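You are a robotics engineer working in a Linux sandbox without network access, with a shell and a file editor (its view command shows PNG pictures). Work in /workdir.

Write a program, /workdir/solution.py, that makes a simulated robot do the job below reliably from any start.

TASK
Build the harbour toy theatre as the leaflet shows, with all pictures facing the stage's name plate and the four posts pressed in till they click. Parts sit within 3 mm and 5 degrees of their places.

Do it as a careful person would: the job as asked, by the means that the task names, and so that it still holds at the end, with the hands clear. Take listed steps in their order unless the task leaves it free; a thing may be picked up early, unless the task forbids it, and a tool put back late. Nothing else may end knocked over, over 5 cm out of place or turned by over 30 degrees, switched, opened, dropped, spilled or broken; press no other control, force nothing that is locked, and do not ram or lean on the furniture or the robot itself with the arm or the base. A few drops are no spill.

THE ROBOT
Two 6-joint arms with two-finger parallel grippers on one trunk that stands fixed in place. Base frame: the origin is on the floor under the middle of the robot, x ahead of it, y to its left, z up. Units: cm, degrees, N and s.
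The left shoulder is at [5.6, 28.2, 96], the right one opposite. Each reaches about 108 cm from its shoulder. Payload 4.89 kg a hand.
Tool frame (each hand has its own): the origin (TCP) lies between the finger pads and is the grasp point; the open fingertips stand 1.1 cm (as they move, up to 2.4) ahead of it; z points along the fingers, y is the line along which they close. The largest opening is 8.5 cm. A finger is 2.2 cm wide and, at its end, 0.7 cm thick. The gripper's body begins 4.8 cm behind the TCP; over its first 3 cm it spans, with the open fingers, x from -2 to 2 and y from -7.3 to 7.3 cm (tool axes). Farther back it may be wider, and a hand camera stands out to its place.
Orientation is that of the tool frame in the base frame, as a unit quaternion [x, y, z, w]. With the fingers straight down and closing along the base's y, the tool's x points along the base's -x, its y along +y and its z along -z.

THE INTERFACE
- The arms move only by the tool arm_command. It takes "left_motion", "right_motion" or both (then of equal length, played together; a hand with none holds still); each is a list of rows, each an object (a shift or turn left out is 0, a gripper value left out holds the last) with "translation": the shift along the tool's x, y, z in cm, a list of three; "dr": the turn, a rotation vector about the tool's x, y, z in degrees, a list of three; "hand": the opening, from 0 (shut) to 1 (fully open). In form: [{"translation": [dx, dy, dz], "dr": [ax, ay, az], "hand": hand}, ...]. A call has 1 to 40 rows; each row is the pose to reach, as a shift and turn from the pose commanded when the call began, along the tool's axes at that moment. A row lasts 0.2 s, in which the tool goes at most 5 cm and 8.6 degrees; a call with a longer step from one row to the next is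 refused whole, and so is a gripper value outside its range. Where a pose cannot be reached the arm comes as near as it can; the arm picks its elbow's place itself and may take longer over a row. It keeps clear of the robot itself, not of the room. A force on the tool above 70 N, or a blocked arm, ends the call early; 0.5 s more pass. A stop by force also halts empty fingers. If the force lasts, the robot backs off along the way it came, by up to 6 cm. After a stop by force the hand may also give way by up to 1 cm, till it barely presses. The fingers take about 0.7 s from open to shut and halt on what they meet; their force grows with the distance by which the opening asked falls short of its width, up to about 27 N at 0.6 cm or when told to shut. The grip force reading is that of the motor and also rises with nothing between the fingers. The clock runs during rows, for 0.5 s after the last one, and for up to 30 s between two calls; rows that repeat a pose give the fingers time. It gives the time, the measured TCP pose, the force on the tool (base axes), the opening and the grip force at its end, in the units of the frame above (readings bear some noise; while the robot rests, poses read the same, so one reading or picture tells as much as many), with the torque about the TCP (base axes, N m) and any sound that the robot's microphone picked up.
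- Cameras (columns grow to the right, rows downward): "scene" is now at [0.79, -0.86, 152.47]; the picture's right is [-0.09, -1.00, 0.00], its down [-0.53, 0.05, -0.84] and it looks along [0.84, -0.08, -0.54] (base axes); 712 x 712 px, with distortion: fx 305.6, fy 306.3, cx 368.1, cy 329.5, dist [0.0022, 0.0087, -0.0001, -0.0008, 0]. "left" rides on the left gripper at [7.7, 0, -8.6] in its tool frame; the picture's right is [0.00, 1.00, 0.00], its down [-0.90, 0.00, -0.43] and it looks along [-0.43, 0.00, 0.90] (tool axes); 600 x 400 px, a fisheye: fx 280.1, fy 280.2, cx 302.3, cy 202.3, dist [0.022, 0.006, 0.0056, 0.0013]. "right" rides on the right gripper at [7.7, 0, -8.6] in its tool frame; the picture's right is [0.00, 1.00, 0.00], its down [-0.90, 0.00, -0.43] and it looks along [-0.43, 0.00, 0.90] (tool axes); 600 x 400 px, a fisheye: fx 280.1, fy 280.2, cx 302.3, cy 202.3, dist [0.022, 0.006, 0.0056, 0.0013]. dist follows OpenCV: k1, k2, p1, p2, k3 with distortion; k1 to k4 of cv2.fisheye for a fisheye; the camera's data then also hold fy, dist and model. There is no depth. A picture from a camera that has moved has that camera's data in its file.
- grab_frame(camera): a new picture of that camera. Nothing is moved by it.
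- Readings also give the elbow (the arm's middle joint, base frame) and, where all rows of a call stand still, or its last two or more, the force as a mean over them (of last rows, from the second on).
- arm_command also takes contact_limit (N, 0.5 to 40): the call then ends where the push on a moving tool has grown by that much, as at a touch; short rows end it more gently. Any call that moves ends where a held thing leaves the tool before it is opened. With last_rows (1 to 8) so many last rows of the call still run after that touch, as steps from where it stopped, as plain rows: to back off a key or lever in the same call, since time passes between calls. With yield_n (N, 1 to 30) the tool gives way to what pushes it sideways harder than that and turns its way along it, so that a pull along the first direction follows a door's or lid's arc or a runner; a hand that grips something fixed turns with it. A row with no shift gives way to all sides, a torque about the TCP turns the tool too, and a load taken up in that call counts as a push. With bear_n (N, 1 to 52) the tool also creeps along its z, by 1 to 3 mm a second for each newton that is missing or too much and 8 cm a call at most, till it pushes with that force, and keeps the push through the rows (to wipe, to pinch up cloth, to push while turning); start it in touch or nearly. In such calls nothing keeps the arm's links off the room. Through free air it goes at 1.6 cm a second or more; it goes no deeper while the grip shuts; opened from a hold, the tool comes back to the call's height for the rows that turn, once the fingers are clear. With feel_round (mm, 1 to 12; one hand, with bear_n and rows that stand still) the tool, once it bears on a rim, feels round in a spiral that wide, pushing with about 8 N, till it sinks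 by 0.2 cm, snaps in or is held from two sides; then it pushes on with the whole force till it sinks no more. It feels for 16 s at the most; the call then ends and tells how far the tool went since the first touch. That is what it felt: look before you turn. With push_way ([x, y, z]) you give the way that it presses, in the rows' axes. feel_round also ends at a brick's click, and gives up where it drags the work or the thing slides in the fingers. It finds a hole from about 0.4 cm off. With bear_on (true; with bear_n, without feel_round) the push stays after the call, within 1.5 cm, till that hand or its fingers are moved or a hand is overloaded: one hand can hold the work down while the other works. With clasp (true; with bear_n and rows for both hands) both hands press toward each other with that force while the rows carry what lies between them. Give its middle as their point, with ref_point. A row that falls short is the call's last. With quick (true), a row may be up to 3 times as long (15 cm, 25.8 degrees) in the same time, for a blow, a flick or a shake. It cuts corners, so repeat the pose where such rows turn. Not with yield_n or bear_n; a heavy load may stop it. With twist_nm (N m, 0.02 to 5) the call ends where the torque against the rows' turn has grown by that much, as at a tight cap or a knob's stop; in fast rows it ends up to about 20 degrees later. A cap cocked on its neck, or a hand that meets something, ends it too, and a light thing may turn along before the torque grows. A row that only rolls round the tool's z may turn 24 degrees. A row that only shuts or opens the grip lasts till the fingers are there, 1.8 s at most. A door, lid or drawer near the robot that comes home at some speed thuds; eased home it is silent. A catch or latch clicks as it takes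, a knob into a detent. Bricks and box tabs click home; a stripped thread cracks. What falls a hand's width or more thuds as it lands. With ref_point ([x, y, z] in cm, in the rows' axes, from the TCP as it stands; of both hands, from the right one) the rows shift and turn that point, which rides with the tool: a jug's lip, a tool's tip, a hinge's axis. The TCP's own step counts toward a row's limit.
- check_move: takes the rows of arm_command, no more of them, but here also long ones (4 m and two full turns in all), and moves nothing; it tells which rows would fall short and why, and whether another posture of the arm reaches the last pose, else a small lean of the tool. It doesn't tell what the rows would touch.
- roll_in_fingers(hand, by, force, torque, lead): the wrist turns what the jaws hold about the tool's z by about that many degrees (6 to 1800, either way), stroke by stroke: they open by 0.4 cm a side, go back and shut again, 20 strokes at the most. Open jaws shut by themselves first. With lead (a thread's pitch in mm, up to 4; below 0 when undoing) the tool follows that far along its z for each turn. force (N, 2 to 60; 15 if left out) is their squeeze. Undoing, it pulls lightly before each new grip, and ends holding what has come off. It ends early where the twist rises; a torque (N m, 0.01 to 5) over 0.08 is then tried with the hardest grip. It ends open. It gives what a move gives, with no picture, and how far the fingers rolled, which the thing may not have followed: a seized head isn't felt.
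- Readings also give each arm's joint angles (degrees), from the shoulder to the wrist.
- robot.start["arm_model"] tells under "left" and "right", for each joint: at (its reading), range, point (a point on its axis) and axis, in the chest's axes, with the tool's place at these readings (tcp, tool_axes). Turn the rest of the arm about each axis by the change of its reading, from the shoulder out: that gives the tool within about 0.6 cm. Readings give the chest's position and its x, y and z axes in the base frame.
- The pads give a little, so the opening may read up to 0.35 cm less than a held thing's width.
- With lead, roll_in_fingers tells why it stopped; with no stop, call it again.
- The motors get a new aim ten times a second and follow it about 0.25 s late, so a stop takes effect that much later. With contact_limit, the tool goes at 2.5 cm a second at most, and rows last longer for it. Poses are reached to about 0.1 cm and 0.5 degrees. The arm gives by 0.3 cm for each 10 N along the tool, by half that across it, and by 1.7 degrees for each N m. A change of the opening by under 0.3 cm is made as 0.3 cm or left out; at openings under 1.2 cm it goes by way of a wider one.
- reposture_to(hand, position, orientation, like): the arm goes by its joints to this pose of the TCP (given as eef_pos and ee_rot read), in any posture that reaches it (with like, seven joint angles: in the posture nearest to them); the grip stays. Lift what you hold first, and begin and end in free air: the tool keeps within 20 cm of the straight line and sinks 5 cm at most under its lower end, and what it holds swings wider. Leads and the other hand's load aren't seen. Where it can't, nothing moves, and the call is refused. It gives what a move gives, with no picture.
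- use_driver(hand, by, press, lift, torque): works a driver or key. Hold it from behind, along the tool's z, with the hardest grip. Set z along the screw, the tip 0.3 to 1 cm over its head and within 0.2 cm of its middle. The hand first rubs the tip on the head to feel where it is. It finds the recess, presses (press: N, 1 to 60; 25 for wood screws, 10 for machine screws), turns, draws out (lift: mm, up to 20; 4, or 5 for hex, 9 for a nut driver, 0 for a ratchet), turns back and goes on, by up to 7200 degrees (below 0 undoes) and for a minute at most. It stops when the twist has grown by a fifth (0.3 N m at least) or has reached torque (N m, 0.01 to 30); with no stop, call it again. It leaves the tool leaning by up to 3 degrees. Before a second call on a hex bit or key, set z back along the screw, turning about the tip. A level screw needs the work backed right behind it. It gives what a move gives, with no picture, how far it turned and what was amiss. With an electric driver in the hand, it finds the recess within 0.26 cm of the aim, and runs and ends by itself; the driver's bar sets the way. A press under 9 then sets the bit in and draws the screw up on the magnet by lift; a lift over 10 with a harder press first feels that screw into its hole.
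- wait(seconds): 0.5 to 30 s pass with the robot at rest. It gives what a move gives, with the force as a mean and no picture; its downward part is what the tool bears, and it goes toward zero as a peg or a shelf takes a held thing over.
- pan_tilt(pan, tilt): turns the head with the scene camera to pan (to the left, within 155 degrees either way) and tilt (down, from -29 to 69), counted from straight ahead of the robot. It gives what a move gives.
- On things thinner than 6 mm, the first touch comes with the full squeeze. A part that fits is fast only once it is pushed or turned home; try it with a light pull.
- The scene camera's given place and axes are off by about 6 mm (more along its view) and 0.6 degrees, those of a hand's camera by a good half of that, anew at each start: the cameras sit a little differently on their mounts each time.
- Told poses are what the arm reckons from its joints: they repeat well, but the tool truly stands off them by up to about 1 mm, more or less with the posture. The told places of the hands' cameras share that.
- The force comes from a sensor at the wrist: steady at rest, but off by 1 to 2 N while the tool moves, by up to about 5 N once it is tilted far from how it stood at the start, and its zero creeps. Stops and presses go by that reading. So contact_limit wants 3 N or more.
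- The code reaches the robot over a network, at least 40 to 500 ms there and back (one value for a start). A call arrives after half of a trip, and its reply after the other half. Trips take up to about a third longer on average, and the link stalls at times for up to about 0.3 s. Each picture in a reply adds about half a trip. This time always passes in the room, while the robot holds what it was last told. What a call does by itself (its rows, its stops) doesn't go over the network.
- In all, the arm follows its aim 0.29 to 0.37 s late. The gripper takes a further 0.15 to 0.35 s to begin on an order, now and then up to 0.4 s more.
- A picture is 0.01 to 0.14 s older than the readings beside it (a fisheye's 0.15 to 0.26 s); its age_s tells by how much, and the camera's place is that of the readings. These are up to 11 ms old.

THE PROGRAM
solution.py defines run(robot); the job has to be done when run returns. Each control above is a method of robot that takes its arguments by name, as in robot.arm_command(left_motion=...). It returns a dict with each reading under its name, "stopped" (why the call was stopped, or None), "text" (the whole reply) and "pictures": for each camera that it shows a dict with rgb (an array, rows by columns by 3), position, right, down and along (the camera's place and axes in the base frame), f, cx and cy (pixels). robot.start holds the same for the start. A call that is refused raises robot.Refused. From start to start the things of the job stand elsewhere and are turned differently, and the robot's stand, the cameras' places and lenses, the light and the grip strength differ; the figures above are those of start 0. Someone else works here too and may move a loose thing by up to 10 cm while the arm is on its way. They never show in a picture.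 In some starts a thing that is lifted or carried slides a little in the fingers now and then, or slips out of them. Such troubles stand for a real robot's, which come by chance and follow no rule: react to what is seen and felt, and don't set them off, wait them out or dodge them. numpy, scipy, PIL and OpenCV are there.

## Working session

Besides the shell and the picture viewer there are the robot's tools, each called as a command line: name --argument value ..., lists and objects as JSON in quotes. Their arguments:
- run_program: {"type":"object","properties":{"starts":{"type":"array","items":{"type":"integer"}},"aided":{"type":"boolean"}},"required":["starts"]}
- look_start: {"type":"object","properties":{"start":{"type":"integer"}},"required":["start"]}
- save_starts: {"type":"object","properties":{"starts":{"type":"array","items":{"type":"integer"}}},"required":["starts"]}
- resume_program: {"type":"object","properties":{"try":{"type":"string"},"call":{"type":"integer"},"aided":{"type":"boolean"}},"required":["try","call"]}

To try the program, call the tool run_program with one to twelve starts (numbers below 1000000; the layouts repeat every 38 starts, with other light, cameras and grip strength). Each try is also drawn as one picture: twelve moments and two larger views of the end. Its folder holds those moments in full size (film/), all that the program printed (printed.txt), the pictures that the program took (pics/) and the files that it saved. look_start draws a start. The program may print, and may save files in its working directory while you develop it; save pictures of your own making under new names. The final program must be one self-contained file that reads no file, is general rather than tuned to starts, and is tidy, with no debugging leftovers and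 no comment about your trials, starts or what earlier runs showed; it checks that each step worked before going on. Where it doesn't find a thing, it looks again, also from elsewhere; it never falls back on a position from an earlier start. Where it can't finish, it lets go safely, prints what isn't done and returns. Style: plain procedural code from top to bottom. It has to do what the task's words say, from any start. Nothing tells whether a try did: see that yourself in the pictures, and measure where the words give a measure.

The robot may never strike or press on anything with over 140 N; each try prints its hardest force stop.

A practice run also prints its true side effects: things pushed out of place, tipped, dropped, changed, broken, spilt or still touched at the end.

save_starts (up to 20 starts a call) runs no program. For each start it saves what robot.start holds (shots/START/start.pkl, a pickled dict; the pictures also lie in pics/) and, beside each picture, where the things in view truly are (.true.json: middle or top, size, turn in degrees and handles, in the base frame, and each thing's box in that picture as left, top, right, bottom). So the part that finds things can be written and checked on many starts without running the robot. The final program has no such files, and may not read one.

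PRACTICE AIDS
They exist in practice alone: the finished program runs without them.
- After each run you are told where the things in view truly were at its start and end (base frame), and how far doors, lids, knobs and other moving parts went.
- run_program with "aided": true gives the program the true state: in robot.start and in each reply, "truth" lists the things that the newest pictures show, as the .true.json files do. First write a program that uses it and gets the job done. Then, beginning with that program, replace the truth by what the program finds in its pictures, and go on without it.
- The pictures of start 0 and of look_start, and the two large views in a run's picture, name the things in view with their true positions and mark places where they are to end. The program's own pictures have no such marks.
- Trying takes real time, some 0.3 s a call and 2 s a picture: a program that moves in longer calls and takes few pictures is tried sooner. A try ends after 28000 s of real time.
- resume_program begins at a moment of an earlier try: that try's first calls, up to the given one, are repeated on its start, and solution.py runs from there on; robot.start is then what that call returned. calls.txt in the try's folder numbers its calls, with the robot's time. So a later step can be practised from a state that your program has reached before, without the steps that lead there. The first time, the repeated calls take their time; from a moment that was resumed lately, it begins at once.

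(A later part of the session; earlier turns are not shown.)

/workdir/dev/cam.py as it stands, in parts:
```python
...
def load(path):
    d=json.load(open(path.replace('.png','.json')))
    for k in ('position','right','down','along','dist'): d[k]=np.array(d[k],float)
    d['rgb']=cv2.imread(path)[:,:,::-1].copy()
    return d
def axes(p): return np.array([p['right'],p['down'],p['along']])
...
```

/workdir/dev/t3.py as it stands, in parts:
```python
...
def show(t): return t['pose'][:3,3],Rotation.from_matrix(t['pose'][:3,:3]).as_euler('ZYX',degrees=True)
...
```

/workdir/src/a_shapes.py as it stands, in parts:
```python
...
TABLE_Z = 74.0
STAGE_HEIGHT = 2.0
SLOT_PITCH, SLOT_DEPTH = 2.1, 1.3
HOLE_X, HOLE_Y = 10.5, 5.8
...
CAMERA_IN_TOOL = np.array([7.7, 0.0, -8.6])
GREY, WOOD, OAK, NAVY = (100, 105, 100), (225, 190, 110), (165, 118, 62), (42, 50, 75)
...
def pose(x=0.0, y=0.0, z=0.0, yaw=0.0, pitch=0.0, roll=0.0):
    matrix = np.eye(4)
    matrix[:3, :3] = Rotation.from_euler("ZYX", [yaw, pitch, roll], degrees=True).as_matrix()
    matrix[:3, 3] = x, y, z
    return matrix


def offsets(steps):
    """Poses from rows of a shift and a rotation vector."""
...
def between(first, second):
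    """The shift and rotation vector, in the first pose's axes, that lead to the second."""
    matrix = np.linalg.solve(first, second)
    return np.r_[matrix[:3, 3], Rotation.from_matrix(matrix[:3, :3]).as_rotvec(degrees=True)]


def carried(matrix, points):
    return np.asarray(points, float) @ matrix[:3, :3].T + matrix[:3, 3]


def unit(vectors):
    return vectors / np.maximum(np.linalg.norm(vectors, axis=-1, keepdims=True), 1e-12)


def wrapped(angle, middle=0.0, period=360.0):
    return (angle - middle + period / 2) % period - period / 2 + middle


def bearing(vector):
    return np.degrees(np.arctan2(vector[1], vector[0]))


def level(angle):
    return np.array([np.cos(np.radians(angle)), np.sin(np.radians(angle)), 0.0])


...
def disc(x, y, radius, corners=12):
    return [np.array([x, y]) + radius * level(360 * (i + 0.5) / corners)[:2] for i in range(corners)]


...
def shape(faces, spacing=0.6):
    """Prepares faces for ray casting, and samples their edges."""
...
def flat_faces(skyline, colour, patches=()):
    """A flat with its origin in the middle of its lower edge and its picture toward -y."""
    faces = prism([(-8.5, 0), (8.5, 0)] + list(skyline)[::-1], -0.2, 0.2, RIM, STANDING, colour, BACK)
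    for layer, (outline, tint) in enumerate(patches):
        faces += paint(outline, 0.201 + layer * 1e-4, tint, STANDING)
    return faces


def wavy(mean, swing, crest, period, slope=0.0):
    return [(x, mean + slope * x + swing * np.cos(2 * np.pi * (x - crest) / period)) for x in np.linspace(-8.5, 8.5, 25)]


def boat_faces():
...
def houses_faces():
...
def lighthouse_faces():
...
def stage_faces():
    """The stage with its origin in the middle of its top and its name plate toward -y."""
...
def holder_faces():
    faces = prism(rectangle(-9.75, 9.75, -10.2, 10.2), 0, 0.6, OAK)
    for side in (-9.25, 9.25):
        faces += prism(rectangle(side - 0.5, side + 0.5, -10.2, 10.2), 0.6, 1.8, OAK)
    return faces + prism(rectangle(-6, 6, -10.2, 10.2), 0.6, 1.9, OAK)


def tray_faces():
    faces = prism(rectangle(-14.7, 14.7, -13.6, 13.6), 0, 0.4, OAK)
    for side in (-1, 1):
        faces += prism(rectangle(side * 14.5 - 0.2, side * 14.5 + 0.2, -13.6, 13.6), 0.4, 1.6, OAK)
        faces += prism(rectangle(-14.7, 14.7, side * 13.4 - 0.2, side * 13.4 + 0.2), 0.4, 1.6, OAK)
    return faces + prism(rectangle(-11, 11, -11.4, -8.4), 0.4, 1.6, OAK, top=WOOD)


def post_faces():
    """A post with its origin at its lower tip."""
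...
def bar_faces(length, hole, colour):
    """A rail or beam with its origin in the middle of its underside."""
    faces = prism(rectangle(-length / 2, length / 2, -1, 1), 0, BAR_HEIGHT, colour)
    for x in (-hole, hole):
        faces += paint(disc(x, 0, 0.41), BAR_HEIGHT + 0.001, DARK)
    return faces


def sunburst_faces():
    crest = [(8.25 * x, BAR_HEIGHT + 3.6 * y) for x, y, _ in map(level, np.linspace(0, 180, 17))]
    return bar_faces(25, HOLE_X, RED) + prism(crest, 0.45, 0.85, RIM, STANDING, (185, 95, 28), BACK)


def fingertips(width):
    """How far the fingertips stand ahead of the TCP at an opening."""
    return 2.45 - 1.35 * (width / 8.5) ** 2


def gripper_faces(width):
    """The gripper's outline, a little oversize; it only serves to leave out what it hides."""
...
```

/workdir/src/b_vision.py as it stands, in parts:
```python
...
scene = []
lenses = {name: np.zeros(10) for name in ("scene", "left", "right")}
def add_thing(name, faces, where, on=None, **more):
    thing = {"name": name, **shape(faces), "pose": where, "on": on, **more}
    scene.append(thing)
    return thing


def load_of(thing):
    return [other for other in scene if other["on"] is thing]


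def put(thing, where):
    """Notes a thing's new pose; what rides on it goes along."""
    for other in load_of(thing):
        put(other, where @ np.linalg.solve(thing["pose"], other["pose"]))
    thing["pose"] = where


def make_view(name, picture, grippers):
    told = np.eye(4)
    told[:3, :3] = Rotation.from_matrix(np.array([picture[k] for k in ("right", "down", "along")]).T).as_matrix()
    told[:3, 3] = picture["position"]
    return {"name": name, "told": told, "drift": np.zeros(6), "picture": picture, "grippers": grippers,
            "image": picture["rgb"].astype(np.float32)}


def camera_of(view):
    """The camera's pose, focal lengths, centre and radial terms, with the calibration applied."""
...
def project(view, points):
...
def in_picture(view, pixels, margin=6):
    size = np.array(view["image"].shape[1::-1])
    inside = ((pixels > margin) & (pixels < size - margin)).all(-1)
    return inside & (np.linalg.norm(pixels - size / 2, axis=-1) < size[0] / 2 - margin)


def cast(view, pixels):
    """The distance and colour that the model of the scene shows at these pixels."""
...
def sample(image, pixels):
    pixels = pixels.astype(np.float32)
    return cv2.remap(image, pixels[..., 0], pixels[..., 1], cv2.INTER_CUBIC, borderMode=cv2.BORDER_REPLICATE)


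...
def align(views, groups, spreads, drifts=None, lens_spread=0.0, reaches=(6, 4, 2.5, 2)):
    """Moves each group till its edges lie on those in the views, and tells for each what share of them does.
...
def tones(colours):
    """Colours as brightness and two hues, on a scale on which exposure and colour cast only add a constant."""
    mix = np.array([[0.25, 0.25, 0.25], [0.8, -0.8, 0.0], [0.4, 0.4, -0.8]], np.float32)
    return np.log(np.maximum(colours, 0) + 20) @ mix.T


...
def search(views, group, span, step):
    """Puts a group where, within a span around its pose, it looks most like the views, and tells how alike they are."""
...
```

View /workdir/dev/a.png

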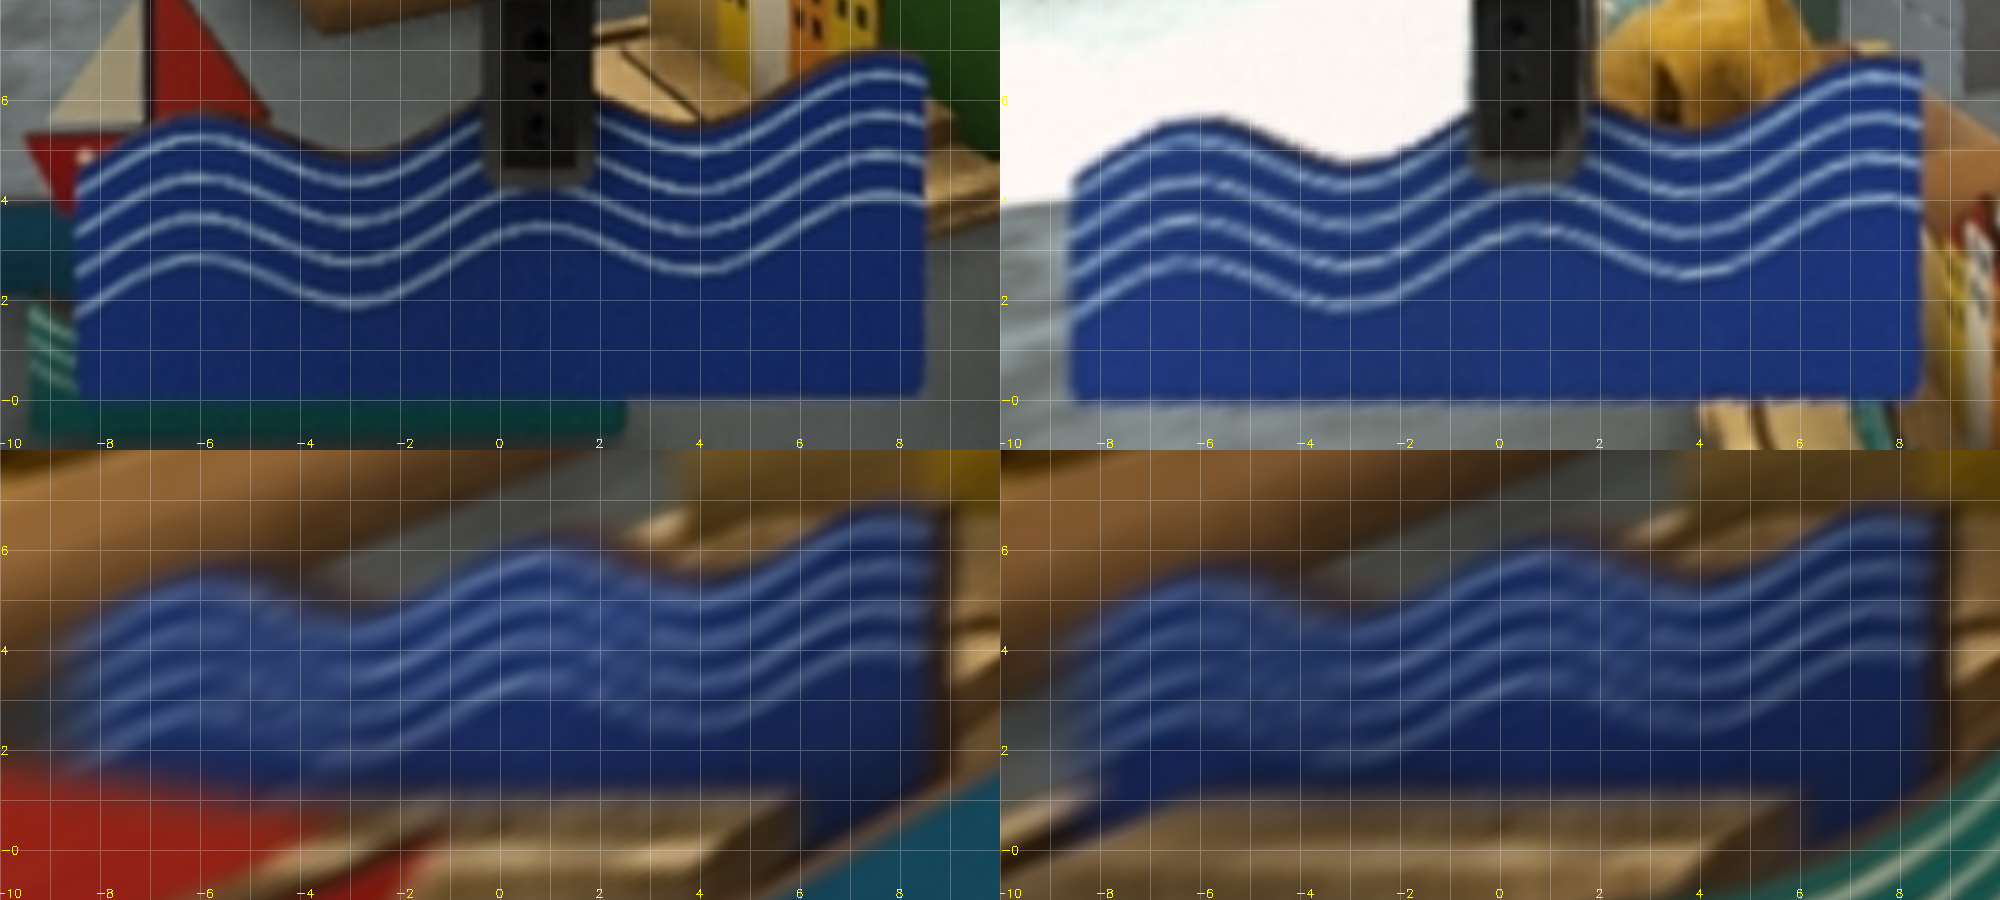

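```bash
cd /workdir && cat > src/c_motion.py <<'E'
# ---------------------------------------------------------------- motion

SIDES = {"left": 1, "right": -1}
OTHER = {"left": "right", "right": "left"}
CLEAR_Z = TABLE_Z + 23.0

robot = None
readings = {}
hands = {side: {"pose": pose()} for side in SIDES}


class Trouble(Exception):
    """A step did not work."""


def note(reply):
    readings.update(reply)
    for side in SIDES:
        tool = pose(*reply[side + "_eef_pos"])
        tool[:3, :3] = Rotation.from_quat(reply[side + "_ee_rot"]).as_matrix()
        put(hands[side], tool)
    return reply


def tool_of(side):
    return hands[side]["pose"]


def look(name):
    grippers = [{**shape(gripper_faces(readings[side + "_width"]), 10), "pose": tool_of(side)} for side in SIDES]
    return make_view(name, robot.grab_frame(camera=name)["pictures"][name], grippers)


def fingers_down(point, yaw, lean=0.0):
    return pose(*point, yaw, 180 - lean)


def raised(where, height):
    return pose(z=height) @ where


def at_height(where, z):
    return raised(where, z - where[2, 3])


def from_shoulder(side, point):
    return np.asarray(point) - (6.0, 42.0 * SIDES[side], 96.0)


def arm_bearing(side, tool):
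    """The way that the arm's plane points; the wrist lies 24.2 behind the TCP and 13.4 beside that plane."""
    wrist = from_shoulder(side, tool[:3, 3] - 24.2 * tool[:3, 2])
    return bearing(wrist) + SIDES[side] * np.degrees(np.arcsin(13.4 / max(np.hypot(*wrist[:2]), 13.4)))


def spare_reach(side, tool):
    """By how much the upper arm and forearm (81.7 together) are longer than this pose needs."""
    across = level(arm_bearing(side, tool) + 90)
    wrist = from_shoulder(side, tool[:3, 3] - 24.2 * tool[:3, 2])
    return 81.7 - np.linalg.norm(wrist + SIDES[side] * 13.4 * across - 10 * unit(np.cross(tool[:3, 2], across)))


def within_reach(side, tool, spare=1.0):
    """The pose, leaned outward about the TCP as far as the arm needs to get there."""
    axis = level(bearing(from_shoulder(side, tool[:3, 3])) - 90) @ tool[:3, :3]
    for lean in np.arange(0, 40, 0.5):
        leaned = tool @ offsets(np.r_[0, 0, 0, lean * axis])
        if spare_reach(side, leaned) > spare:
            return leaned
    raise Trouble(f"the {side} arm can't reach {tool[:3, 3].round()}")


def wrist_turn(side, tool):
    """How far the wrist is turned from the middle of its range at this pose."""
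    quaternion = Rotation.from_matrix((tool @ pose(pitch=180))[:3, :3]).as_quat()
    return wrapped(2 * bearing(quaternion[[3, 2]]) - arm_bearing(side, tool))


def command(side, poses, opening=None, **options):
    """One arm command through these poses of the tool."""
    steps = [between(tool_of(side), where) for where in poses]
    rows = [{"translation": step[:3].tolist(), "dr": step[3:].tolist()} for step in steps]
    if opening is not None:
        rows[0]["hand"] = opening / 8.5
    return note(robot.arm_command(**{side + "_motion": rows}, **options))


def glide(side, target, opening=None, pace=1.0, **options):
    """Eases the tool straight to a pose, turning it the way round that the wrist allows."""
    start = tool_of(side)
    turn = sum(sign * (wrist_turn(side, where) + arm_bearing(side, where)) for sign, where in ((1, target), (-1, start)))
    shift = target[:3, 3] - start[:3, 3]
    tilt = between(pose(yaw=turn) @ start, target)[3:]

    def part_way(share):
        where = pose(yaw=share * turn) @ start @ offsets(np.r_[0, 0, 0, share * tilt])
        where[:3, 3] = start[:3, 3] + share * shift
        return where

    count = int(max(np.linalg.norm(shift) / 3.0, (abs(turn) + np.linalg.norm(tilt)) / 5.2) / pace) + 2
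    if count > 32:
        glide(side, part_way(0.5), opening, pace, **options)
        return readings if readings["stopped"] else glide(side, target, opening, pace, **options)
    shares = (1 - np.cos(np.linspace(0, np.pi, count + 1)[1:])) / 2
    return command(side, [part_way(share) for share in shares] + [target] * 2, opening, **options)


def move(side, target, opening=None, pace=1.0, **options):
    """Goes through free air, leaning the tool where the arm is too short, and checks that it got there."""
    target = within_reach(side, target, 0.3)
    glide(side, target, opening, pace, **options)
    if readings["stopped"] or np.linalg.norm(between(tool_of(side), target)[:3]) > 1.0:
        raise Trouble(f"the {side} arm fell short of {target[:3, 3].round()}: {readings['stopped']}")


def travel(side, target, opening=None, z=CLEAR_Z):
    """Goes up to a clear height, across, and down to a pose."""
    if tool_of(side)[2, 3] < z - 0.5:
        move(side, at_height(tool_of(side), z))
    move(side, at_height(target, max(z, target[2, 3])), opening)
    if target[2, 3] < z - 0.5:
        move(side, target)


def set_opening(side, opening):
    return command(side, [tool_of(side)] * 4, opening)


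def park(side):
    travel(side, fingers_down((42, 56 * SIDES[side], CLEAR_Z + 8), 0), 8.5)


def aimed(point, yaw, distance, lean=0.0, roll=0.0, ahead=12.0):
    """The tool's pose from which its camera sees a point at that distance, that many degrees off the fingers' way."""
    tool = pose(yaw=yaw, roll=roll) @ pose(pitch=180 - lean)
    sight = np.array([-np.sin(np.radians(ahead)), 0, np.cos(np.radians(ahead))])
    tool[:3, 3] = point - tool[:3, :3] @ (CAMERA_IN_TOOL + distance * sight)
    return tool


E
cat > src/d_steps.py <<'E'
# ---------------------------------------------------------------- finding things

ON_TABLE = (1.0, 1.0, 0.15, 0.15, 0.15, 3.0)
IN_FINGERS = (0.4, 0.06, 0.4, 0.2, 3.0, 0.3)
OTHER_ARM = (0.15, 0.15, 0.15, 0.1, 0.1, 0.1)
LENS_SPREAD = np.array([0.35, 0.35, 0.35, 0.35, 0.35, 0.35, 0.6, 1.5, 1.5, 1.0])

FLATS = {
    "low wave": (flat_faces(wavy(3.85, 0.55, 1.45, 5.6), (22, 100, 90)), (-4.2, 3.0)),
    "sailing boat": (boat_faces(), (-2.6, 8.4)),
    "high wave": (flat_faces(wavy(5.55, 0.6, 0.75, 7.0, 0.085), (25, 50, 125)), (0.7, 4.2)),
    "harbour houses": (houses_faces(), (2.0, 7.2)),
    "lighthouse hill": (lighthouse_faces(), (-5.7, 11.3)),
    "night sky": (flat_faces([(-8.5, 15.6), (8.5, 15.6)], (42, 33, 80), [(disc(4.25, 13.2, 1.3), (185, 165, 70))]), (0, 13.0)),
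}
PACKING = ["high wave", "low wave", "harbour houses", "sailing boat", "lighthouse hill", "night sky"]


def named(name):
    return next(thing for thing in scene if thing["name"] == name)


def with_load(thing):
    return [thing] + load_of(thing)


def upright(where, z):
    return pose(*where[:2, 3], z, bearing(where[:, 0]))


def refit(views, group, spread, searches, drifts=None):
    """Fits a group from its known pose and from each search's best guess, keeps the best fit, and tells its share."""
    start, fits = group[0]["pose"], []
    for span_and_step in [None] + list(searches):
        put(group[0], start)
        for view in views:
            view["drift"] = np.zeros(6)
        if span_and_step:
            search(views, group, *span_and_step)
        share = align(views, [group], [spread], drifts)[0]
        fits.append((share - 0.03 * bool(span_and_step), group[0]["pose"]))
    share, best = max(fits, key=lambda fit: fit[0])
    put(group[0], best)
    return share


def lay_out_kit():
    """Enters the kit's things in the scene, at first guesses of their places."""
    add_thing("stage", stage_faces(), pose(82, -2, TABLE_Z + STAGE_HEIGHT), z=TABLE_Z + STAGE_HEIGHT)
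    holder = add_thing("holder", holder_faces(), pose(86, 25, TABLE_Z, -90), z=TABLE_Z)
    for place, name in enumerate(PACKING):
        add_thing(name, FLATS[name][0], holder["pose"] @ pose(0, 3.5 * (place - 2.5), 0.6), holder)
    tray = add_thing("tray", tray_faces(), pose(86, -33, TABLE_Z, -90), z=TABLE_Z)
    contents = [(f"post {n + 1}", post_faces(), 6 * n - 9, -10) for n in range(4)]
    contents += [(f"rail {n + 1}", bar_faces(15, HOLE_Y, NAVY), 4 * n - 2, 5 * n - 4.6) for n in range(2)]
    contents += [("plain beam", bar_faces(25, HOLE_X, WOOD), 0, 5.4), ("sunburst beam", sunburst_faces(), 0, 10.4)]
    for name, faces, x, y in contents:
        add_thing(name, faces, tray["pose"] @ pose(x, y, 0.4), tray)


def survey(things):
    """Finds big things on the table with the head's camera."""
    for side in SIDES:
        park(side)
    note(robot.pan_tilt(pan=0, tilt=42))
    view = look("scene")
    for thing in things:
        turn = 90 if thing["name"] == "stage" else 45
        if search([view], with_load(thing), (25, 25, 0, 0, 0, turn), 2.0) < 0.4:
            raise Trouble(f"the {thing['name']} isn't to be seen")


def sight(views, base, drifts=None):
    """Finds the stage, holder or tray anew, in case it was moved; tells whether it showed well."""
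    known = base["pose"]
    put(base, upright(known, base["z"]))
    group = [base] if base["name"] == "stage" else with_load(base)
    if refit(views, group, ON_TABLE, [((12, 12, 0, 0, 0, 25), 1.2)], drifts) > 0.4:
        return True
    put(base, known)
    return False


def overlook(side, base):
    """Looks down on the stage, holder or tray, from other places too if need be."""
    for yaw, distance in ((0, 32), (40, 40), (-40, 40)):
        tool = aimed(base["pose"][:3, 3], yaw + bearing(from_shoulder(side, base["pose"][:3, 3])), distance, 8)
        travel(side, at_height(tool, max(tool[2, 3], CLEAR_Z)), 8.5)
        view = look(side)
        if sight([view], base):
            return view
    raise Trouble(f"the {base['name']} isn't where it was seen")


# ---------------------------------------------------------------- bringing things within reach

def footprint(thing):
    """Points round a thing's outline on the table."""
    points = carried(thing["pose"], thing["points"])
    return points[points[:, 2] < points[:, 2].min() + 0.3][::3, :2]


def gap_to(points, thing, shift=(0, 0)):
    """The least distance of points from a thing's outline on the table; below 0 where they lie inside it."""
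    local = (points - shift - thing["pose"][:2, 3]) @ thing["pose"][:2, :2]
    beyond = np.abs(local) - thing["points"].max(0)[:2]
    return (np.linalg.norm(beyond.clip(0), axis=-1) + beyond.max(-1).clip(None, 0)).min()


def slide(side, base, spot, height, goal):
    """Presses the open fingers on a spot of the stage or holder and slides it till its middle is at the goal."""
    for _ in range(4):
        point = carried(base["pose"], spot)
        point[2] = TABLE_Z + height + fingertips(8.5)
        yaw = bearing(from_shoulder(side, point))
        tool = within_reach(side, raised(fingers_down(point, yaw), 4), 1.5)
        travel(side, tool, 8.5)
        before = base["pose"]
        if sight([look(side)], base) and np.abs(between(before, base["pose"])[:2]).max() < 1.5:
            break
        overlook(side, base)
    glide(side, raised(tool, -6), contact_limit=8)
    touch = tool_of(side)
    shift = np.r_[goal - base["pose"][:2, 3], 0]
    pressed = raised(touch, -0.4)
    count = int(np.linalg.norm(shift) / 1.5) + 2
    command(side, [pressed] + [pose(*shift * (n + 1) / count) @ pressed for n in range(count)])
    put(base, pose(*(tool_of(side) - touch)[:2, 3]) @ base["pose"])
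    glide(side, raised(tool_of(side), 5))
    overlook(side, base)


def work_spot(stage):
    """A place near the robot to which the stage can slide straight, clear of the holder and the tray."""
    holder, tray, outline = named("holder"), named("tray"), footprint(stage)
    spots = []
    for goal in itertools.product(np.arange(57.0, 68), np.arange(-14.0, 11)):
        shift = goal - stage["pose"][:2, 3]
        on_way = min(gap_to(outline + shift * np.linspace(0.15, 1, 10)[:, None, None], thing) for thing in (holder, tray))
        at_end = min(gap_to(outline + shift, holder, holder_pull()), gap_to(outline + shift, tray))
        spots.append((np.hypot(goal[0] - 64, goal[1] + 3) + 6 * max(1 - on_way, 0) + 4 * max(3 - at_end, 0), goal))
    return np.array(min(spots)[1])


def holder_pull():
    """How far the holder has to come toward the left shoulder for the hand to reach its last flat."""
    holder = named("holder")
    point = carried(holder["pose"], (0, 8.75, 18.5))
    lack = 0.8 - spare_reach("left", fingers_down(point, 0))
    return max(lack, 0) * 1.05 * level(bearing(from_shoulder("left", point)) + 180)[:2]


def fetch_stage():
    stage = named("stage")
    for _ in range(3):
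        goal = work_spot(stage)
        away = stage["pose"][:2, 3] - goal
        if np.linalg.norm(away) < 2.5:
            return
        toward = -unit(np.r_[away, 0]) @ stage["pose"][:3, :3]
        slide("left", stage, 2.0 * toward, STAGE_HEIGHT, goal)
    raise Trouble("the stage doesn't slide within reach")


def calibrate(side):
    """Fits the hand camera's mount and lens to views of the stage from several ways, and returns the views."""
    stage, views = named("stage"), []
    overlook(side, stage)
    for yaw, lean, roll, ahead in ((-85, 0, 0, 10), (-85, -20, 0, 25), (-60, 25, 0, 5), (0, 0, 30, 15), (0, 25, 0, 15),
                                   (0, 0, -30, 15), (60, 25, 0, 5), (85, -20, 0, 25), (85, 0, 0, 10)):
        tools = (aimed(stage["pose"][:3, 3], yaw - 20 * SIDES[side], away, lean, roll, ahead) for away in range(24, 60))
        move(side, next(tool for tool in tools if tool[2, 3] > CLEAR_Z - 1))
        views.append(look(side))
    share = align(views, [[stage]], [ON_TABLE], None, LENS_SPREAD, (10, 8, 6, 4, 2.5, 2))[0]
    if share < 0.8:
        raise Trouble(f"the {side} camera doesn't calibrate")
    return views


def plate_evidence(view, stage, sign):
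    """Above 0 if that long side of the stage shows the pale name plate, below 0 if plain wood; more for a better view."""
    def yellowness(xs):
        points = [(x, 7.5 * sign, z) for x in xs for z in (-0.55, -0.7, -0.85)]
        pixels = project(view, carried(stage["pose"], points))
        shown = in_picture(view, pixels) & np.isfinite(cast(view, pixels)[1][:, 0])
        return np.median(tones(sample(view["image"], pixels[None])[0])[:, 2]) if shown.all() else np.nan

    if carried(np.linalg.inv(stage["pose"]), camera_of(view)[0][:3, 3])[1] * sign < 10:
        return 0.0
    height = np.linalg.norm(np.diff(project(view, carried(stage["pose"], [(0, 7.5 * sign, 0), (0, 7.5 * sign, -1.3)])), axis=0))
    paler = yellowness([-8, -7.5, -7, -6.5, 6.5, 7, 7.5, 8]) - yellowness(np.arange(-5, 5.1, 0.5))
    return np.nan_to_num(paler - 0.15) * max(height - 2, 0)


def face_name_plate(views):
    """Turns the stage's model so that its name plate is where the pictures show it."""
    stage = named("stage")
    evidence = sum(sign * plate_evidence(view, stage, sign) for view in views for sign in (-1, 1))
    if evidence > 0:
        put(stage, stage["pose"] @ pose(yaw=180))


# ---------------------------------------------------------------- taking and placing parts

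def watch(side, point, facing):
    """Holds a hand's camera beside a point, as squarely to the facing as its side of the table allows."""
    def squareness(angle):
        cosine = np.cos(np.radians(angle - facing))
        return abs(cosine) + 0.1 * cosine - 0.002 * abs(abs(angle) - 115)

    angle = max(SIDES[side] * np.arange(70, 146, 5), key=squareness)
    tool = fingers_down((0, 0, 0), angle - 180, 52)
    tool[:3, 3] = np.r_[point[:2], CLEAR_Z + 3] + 30 * level(angle) - tool[:3, :3] @ CAMERA_IN_TOOL
    travel(side, tool, 8.5)


def take(side, part, grip, opening, top):
    """Grips a part where it stands; grip is the tool's pose in the part's axes."""
    base = part["on"]
    for lift in (CLEAR_Z - (part["pose"] @ grip)[2, 3], top + 1.5):
        for _ in range(4):
            before = part["pose"]
            tool = raised(before @ grip, lift)
            if lift > top + 2:
                travel(side, tool, opening)
            else:
                move(side, tool, opening, contact_limit=10)
            view = look(side)
            if not sight([view], base):
                overlook(side, base)
                continue
            align([view], [[part]], [(0.2, 0.1, 0.05, 1.0, 0.2, 0.5)], reaches=(4, 2.5, 2))
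            if np.abs(between(before, part["pose"])[:2]).max() < 1.0:
                break
    tool = within_reach(side, part["pose"] @ grip, 0.3)
    move(side, raised(tool, top + 1.0))
    move(side, tool, contact_limit=8)
    set_opening(side, 0)
    part["on"] = hands[side]
    part["grip"] = grip
    put(part, tool_of(side) @ np.linalg.inv(grip))


def measure(side, part):
    """Fits the stage and the held part to pictures from both hands."""
    stage, views = named("stage"), [look(side), look(OTHER[side])]
    drifts = [np.zeros(6), OTHER_ARM]
    if not sight(views, stage, drifts):
        raise Trouble("the stage isn't where it was seen")
    squared = tool_of(side) @ np.linalg.inv(part["grip"])
    put(part, squared @ offsets(between(squared, part["pose"]) * (1, 0, 1, 0, 1, 0)))
    refit(views, [part], IN_FINGERS, [((1.5, 0, 1.5, 0, 15, 0), 0.4)], drifts)
    return align(views, [[stage], [part]], [ON_TABLE, IN_FINGERS], drifts, reaches=(3, 2))


def tool_for(side, part, where):
    """The tool's pose that brings the held part to a pose in the stage's axes."""
    return named("stage")["pose"] @ where @ np.linalg.solve(part["pose"], tool_of(side))


def highest(things):
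    return max(carried(thing["pose"], thing["points"])[:, 2].max() for thing in things)


def bring_flat(slot, name):
    stage, flat = named("stage"), named(name)
    x, height = FLATS[name][1]
    seat = pose(0, (slot - 2.5) * SLOT_PITCH, -SLOT_DEPTH)
    grips = [fingers_down((x, 0, height + fingertips(0.4)), yaw) for yaw in (0, 180)]
    grip = min(grips, key=lambda grip: abs(wrist_turn("left", stage["pose"] @ seat @ grip)))
    top = flat["points"][np.abs(flat["points"][:, 0] - x) < 1.5, 2].max() - height
    take("left", flat, grip, 1.5, top)
    watch("right", (stage["pose"] @ seat @ grip)[:3, 3], bearing(-stage["pose"][:, 1]))
    move("left", raised(tool_of("left"), 2.0), pace=0.4)
    holder = named("holder")
    ahead = [other for other in with_load(holder) if between(flat["pose"], other["pose"])[1] < 0 or other is holder]
    floor = highest(ahead + with_load(stage)) + 1.5
    lift = floor - flat["pose"][2, 3]
    move("left", raised(tool_of("left"), lift))
    move("left", raised(tool_of("left"), 0) @ pose() if False else pose(*(-holder["pose"][:3, 1] * 12)) @ tool_of("left"))
    move("left", tool_for("left", flat, at_height(seat, floor - stage["z"])))
    measure("left", flat)
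    move("left", tool_for("left", flat, at_height(seat, 0.7)))
    measure("left", flat)
    return flat, seat


def start_up(the_robot):
    global robot
    robot = the_robot
    note(robot.start)
    lay_out_kit()
    survey([named(name) for name in ("holder", "tray", "stage")])
    overlook("right", named("tray"))
    park("right")
    overlook("left", named("holder"))
    overlook("left", named("stage"))
    fetch_stage()
    views = calibrate("left")
    park("left")
    views += calibrate("right")
    face_name_plate(views)
    park("right")
E
cat > dev/dbg.py <<'E'


# ======================= development wrapper =======================
import pickle as _pk, time as _tm, os as _os, traceback as _tb
np.set_printoptions(suppress=True,precision=2,linewidth=220)
_D={'n':0,'truth':{}}
_os.makedirs('v',exist_ok=True); _os.makedirs('ck',exist_ok=True)
_L=open('log.txt','w')
def L(*a): print(f"[{_D['n']:3d}]",*a,file=_L,flush=True)
def P(*a): L(*a); print(f"[{_D['n']:3d}]",*a)
def _e(M): return np.r_[M[:3,3],Rotation.from_matrix(M[:3,:3]).as_euler('ZYX',degrees=True)]
class _Rec:
    def __init__(s,r): s.r=r; s.start=r.start; s.Refused=r.Refused
    def __getattr__(s,k):
        def f(**kw):
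            _D['n']+=1; out=getattr(s.r,k)(**kw)
            for t in out.get('truth',[]) or []: _D['truth'][t['name']]=t
            if k!='grab_frame':
                h='right' if 'right_motion' in kw else 'left'
                extra=[l for l in out['text'].split('\n') if not l.startswith(('left_','right_','time:','chest','head pan'))]
                o={a:b for a,b in kw.items() if 'motion' not in a}
                if k!='arm_command' or o or extra or out['stopped'] or _D.get('all'):
                    L(k,h[0],o,out.get(h+'_eef_pos'),'F',out.get(h+'_mean force',out.get(h+'_wrist_force')),'w',out.get(h+'_width'),out['stopped'] or '',' | '.join(extra)[:400])
            return out
        return f
def _state():
    return {'scene':scene,'lenses':lenses,'hands':hands,'readings':{k:v for k,v in readings.items() if k not in('pictures',)},'n':_D['n']}
def checkpoint(tag,extra=None):
    _pk.dump({**_state(),'extra':extra},open(f"ck/{_D['n']:03d}_{tag.replace(' ','_')}.pkl",'wb')); L('CHECKPOINT',tag,'time',readings.get('time'),'cpu',round(_tm.process_time()))
def restore(path,the_robot):
    global robot
    S=_pk.load(open(path,'rb')); scene[:]=S['scene']; lenses.update(S['lenses']); hands.update(S['hands']); readings.update(S['readings']); _D['n']=S['n']; robot=_Rec(the_robot)
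    return S['extra']
_look=look
def look(name):
    v=_look(name); v['n']=_D['n']
    light=lambda t:{k:(x if k!='on' else (x or {}).get('name','hand' if x else None)) for k,x in t.items() if k not in('faces','points','spans')}
    _pk.dump({'name':name,'picture':v['picture'],'readings':_state()['readings'],'lenses':lenses,'scene':[light(t) for t in scene]},open(f"v/{_D['n']:03d}.pkl",'wb'))
    return v
def _wrap(name,show):
    f=globals()[name]
    def g(*a,**k):
        r=f(*a,**k); L(name,show(r,*a,**k)); return r
    globals()[name]=g
_wrap('search',lambda r,views,group,*a:(group[0]['name'],round(float(r),2),_e(group[0]['pose'])))
_wrap('align',lambda r,views,groups,*a,**k:([v['n'] for v in views],[(g[0]['name'],_e(g[0]['pose'])) for g in groups],r))
E
cat > dev/build.sh <<'E'
#!/bin/bash
cd /workdir
cat src/a_shapes.py src/b_vision.py src/c_motion.py src/d_steps.py > solution.py
[ -f src/e_run.py ] && cat src/e_run.py >> solution.py
if [ -n "$1" ]; then cat dev/dbg.py "$1" >> solution.py; fi
python3 -m py_compile solution.py && wc -l solution.py
E
chmod +x dev/build.sh
cat > dev/x1.py <<'E'
_wrap('plate_evidence',lambda r,v,s,sign:(v['n'],sign,round(float(r),2)))
_wrap('work_spot',lambda r,s:r)
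def run(r):
    _D['all']=1
    try:
        start_up(_Rec(r)); P('lens',lenses['left'],lenses['right']); P('stage',_e(named('stage')['pose']))
        checkpoint('cal')
        flat,seat=bring_flat(0,'low wave')
        P('hover',between(named('stage')['pose']@seat,flat['pose']),'inhand',between(tool_of('left')@np.linalg.inv(flat['grip']),flat['pose']))
        checkpoint('hover')
    except Exception: P(_tb.format_exc())
E
dev/build.sh dev/x1.py
```

```text
979 solution.py
```

run_program --starts '[0,2]'

```text
start 0: the program ran to its end; ended at 209 s after 80 calls; force stops 0; side effects: theatre surf is still touched; picture: runs/009_start0/film.png
truly, at the start (base frame, cm): toy theatre stage middle [79.5, 1.3, 75.0], turned 172.0 degrees; low wave flat middle [80.9, 27.5, 76.8], turned -74.0 degrees; sailing boat flat middle [87.6, 29.4, 80.5], turned -74.0 degrees; high wave flat middle [77.5, 26.5, 78.0], turned -74.0 degrees; harbour houses flat middle [84.2, 28.5, 79.9], turned -74.0 degrees; lighthouse hill flat middle [91.0, 30.4, 81.7], turned -74.0 degrees; night sky flat middle [94.3, 31.4, 82.4], turned -74.0 degrees; blue side rail middle [81.9, -31.5, 74.8], turned -91.0 degrees; blue side rail middle [86.9, -35.5, 74.8], turned -89.0 degrees; plain back beam middle [91.9, -33.5, 74.8], turned -90.0 degrees; sunburst front beam middle [96.9, -33.5, 76.6], turned -90.0 degrees; red theatre post middle [76.5, -24.5, 83.7], turned -90.0 degrees; red theatre post middle [76.5, -30.5, 83.7], turned -90.0 degrees; red theatre post middle [76.5, -36.5, 83.7], turned -90.0 degrees; red theatre post middle [76.5, -42.5, 83.7], turned -90.0 degrees; scenery holder middle [85.9, 28.9, 74.9], turned -74.0 degrees
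truly, at the end (base frame, cm): toy theatre stage middle [66.0, -2.3, 75.0], turned 171.0 degrees; low wave flat middle [66.8, 2.9, 78.9], turned 171.0 degrees; sailing boat flat middle [87.6, 29.4, 80.5], turned -74.0 degrees; high wave flat middle [77.5, 26.5, 78.0], turned -74.0 degrees; harbour houses flat middle [84.2, 28.5, 79.9], turned -74.0 degrees; lighthouse hill flat middle [91.0, 30.4, 81.7], turned -74.0 degrees; night sky flat middle [94.3, 31.4, 82.4], turned -74.0 degrees; blue side rail middle [81.9, -31.5, 74.8], turned -91.0 degrees; blue side rail middle [86.9, -35.5, 74.8], turned -89.0 degrees; plain back beam middle [91.9, -33.5, 74.8], turned -90.0 degrees; sunburst front beam middle [96.9, -33.5, 76.6], turned -90.0 degrees; red theatre post middle [76.5, -24.5, 83.7], turned -90.0 degrees; red theatre post middle [76.5, -30.5, 83.7], turned -90.0 degrees; red theatre post middle [76.5, -36.5, 83.7], turned -90.0 degrees; red theatre post middle [76.5, -42.5, 83.7], turned -90.0 degrees; scenery holder middle [85.9, 28.9, 74.9], turned -74.0 degrees
[ 63] lens [ 0.03  0.04 -0.29 -0.23 -0.08 -0.1   0.54  0.1   2.07 -0.35] [ 0.03  0.07  0.2  -0.11 -0.34  0.3   0.47 -0.7   1.25 -0.24]
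[ 63] stage [ 66.03  -2.33  75.88 171.59   0.12   0.03]
[ 80] hover [-0.   -0.02  2.05  0.33  0.14 -0.34] inhand [ 0.06  0.    0.01 -0.05  0.2   0.15]

start 2: the program ran to its end; ended at 179 s after 81 calls; force stops 0; side effects: theatre surf is still touched; picture: runs/009_start2/film.png
truly, at the start (base frame, cm): toy theatre stage middle [88.9, -11.0, 75.0], turned 32.0 degrees; low wave flat middle [85.4, 15.4, 76.8], turned -87.0 degrees; sailing boat flat middle [92.4, 15.8, 80.5], turned -87.0 degrees; high wave flat middle [81.9, 15.2, 78.0], turned -87.0 degrees; harbour houses flat middle [88.9, 15.6, 79.9], turned -87.0 degrees; lighthouse hill flat middle [95.9, 16.0, 81.7], turned -87.0 degrees; night sky flat middle [99.4, 16.2, 82.4], turned -87.0 degrees; blue side rail middle [87.0, -40.2, 74.8], turned -89.0 degrees; blue side rail middle [92.2, -44.0, 74.8], turned -87.0 degrees; plain back beam middle [97.1, -41.8, 74.8], turned -88.0 degrees; sunburst front beam middle [102.1, -41.7, 76.6], turned -88.0 degrees; red theatre post middle [81.4, -33.4, 83.7], turned -88.0 degrees; red theatre post middle [81.6, -39.4, 83.7], turned -88.0 degrees; red theatre post middle [81.8, -45.4, 83.7], turned -88.0 degrees; red theatre post middle [82.0, -51.4, 83.7], turned -88.0 degrees; theatre frame tray middle [91.7, -42.0, 74.8], turned -88.0 degrees
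truly, at the end (base frame, cm): toy theatre stage middle [63.3, -4.7, 75.0], turned 30.0 degrees; low wave flat middle [65.9, -9.2, 78.8], turned 30.0 degrees; sailing boat flat middle [92.2, 15.8, 80.5], turned -86.0 degrees; high wave flat middle [81.7, 15.1, 78.0], turned -86.0 degrees; harbour houses flat middle [88.7, 15.6, 79.9], turned -86.0 degrees; lighthouse hill flat middle [95.7, 16.0, 81.7], turned -86.0 degrees; night sky flat middle [99.2, 16.2, 82.4], turned -86.0 degrees; blue side rail middle [87.0, -40.2, 74.8], turned -89.0 degrees; blue side rail middle [92.2, -44.0, 74.8], turned -87.0 degrees; plain back beam middle [97.1, -41.8, 74.8], turned -88.0 degrees; sunburst front beam middle [102.1, -41.7, 76.6], turned -88.0 degrees; red theatre post middle [81.4, -33.4, 83.7], turned -88.0 degrees; red theatre post middle [81.6, -39.4, 83.7], turned -88.0 degrees; red theatre post middle [81.8, -45.4, 83.7], turned -88.0 degrees; red theatre post middle [82.0, -51.4, 83.7], turned -88.0 degrees; theatre frame tray middle [91.7, -42.0, 74.8], turned -88.0 degrees
[ 63] lens [-0.3   0.12 -0.14 -0.29  0.17 -0.03  0.57  0.53  1.08 -0.46] [-0.17  0.33  0.33 -0.31 -0.08 -0.15  0.69 -0.25  2.65 -0.19]
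[ 63] stage [63.27 -4.64 75.86 29.82 -0.02  0.02]
[ 81] hover [ 0.06  0.06  1.98  0.12 -0.03  0.39] inhand [ 0.08  0.07 -0.1  -0.04  0.2  -0.01]
```

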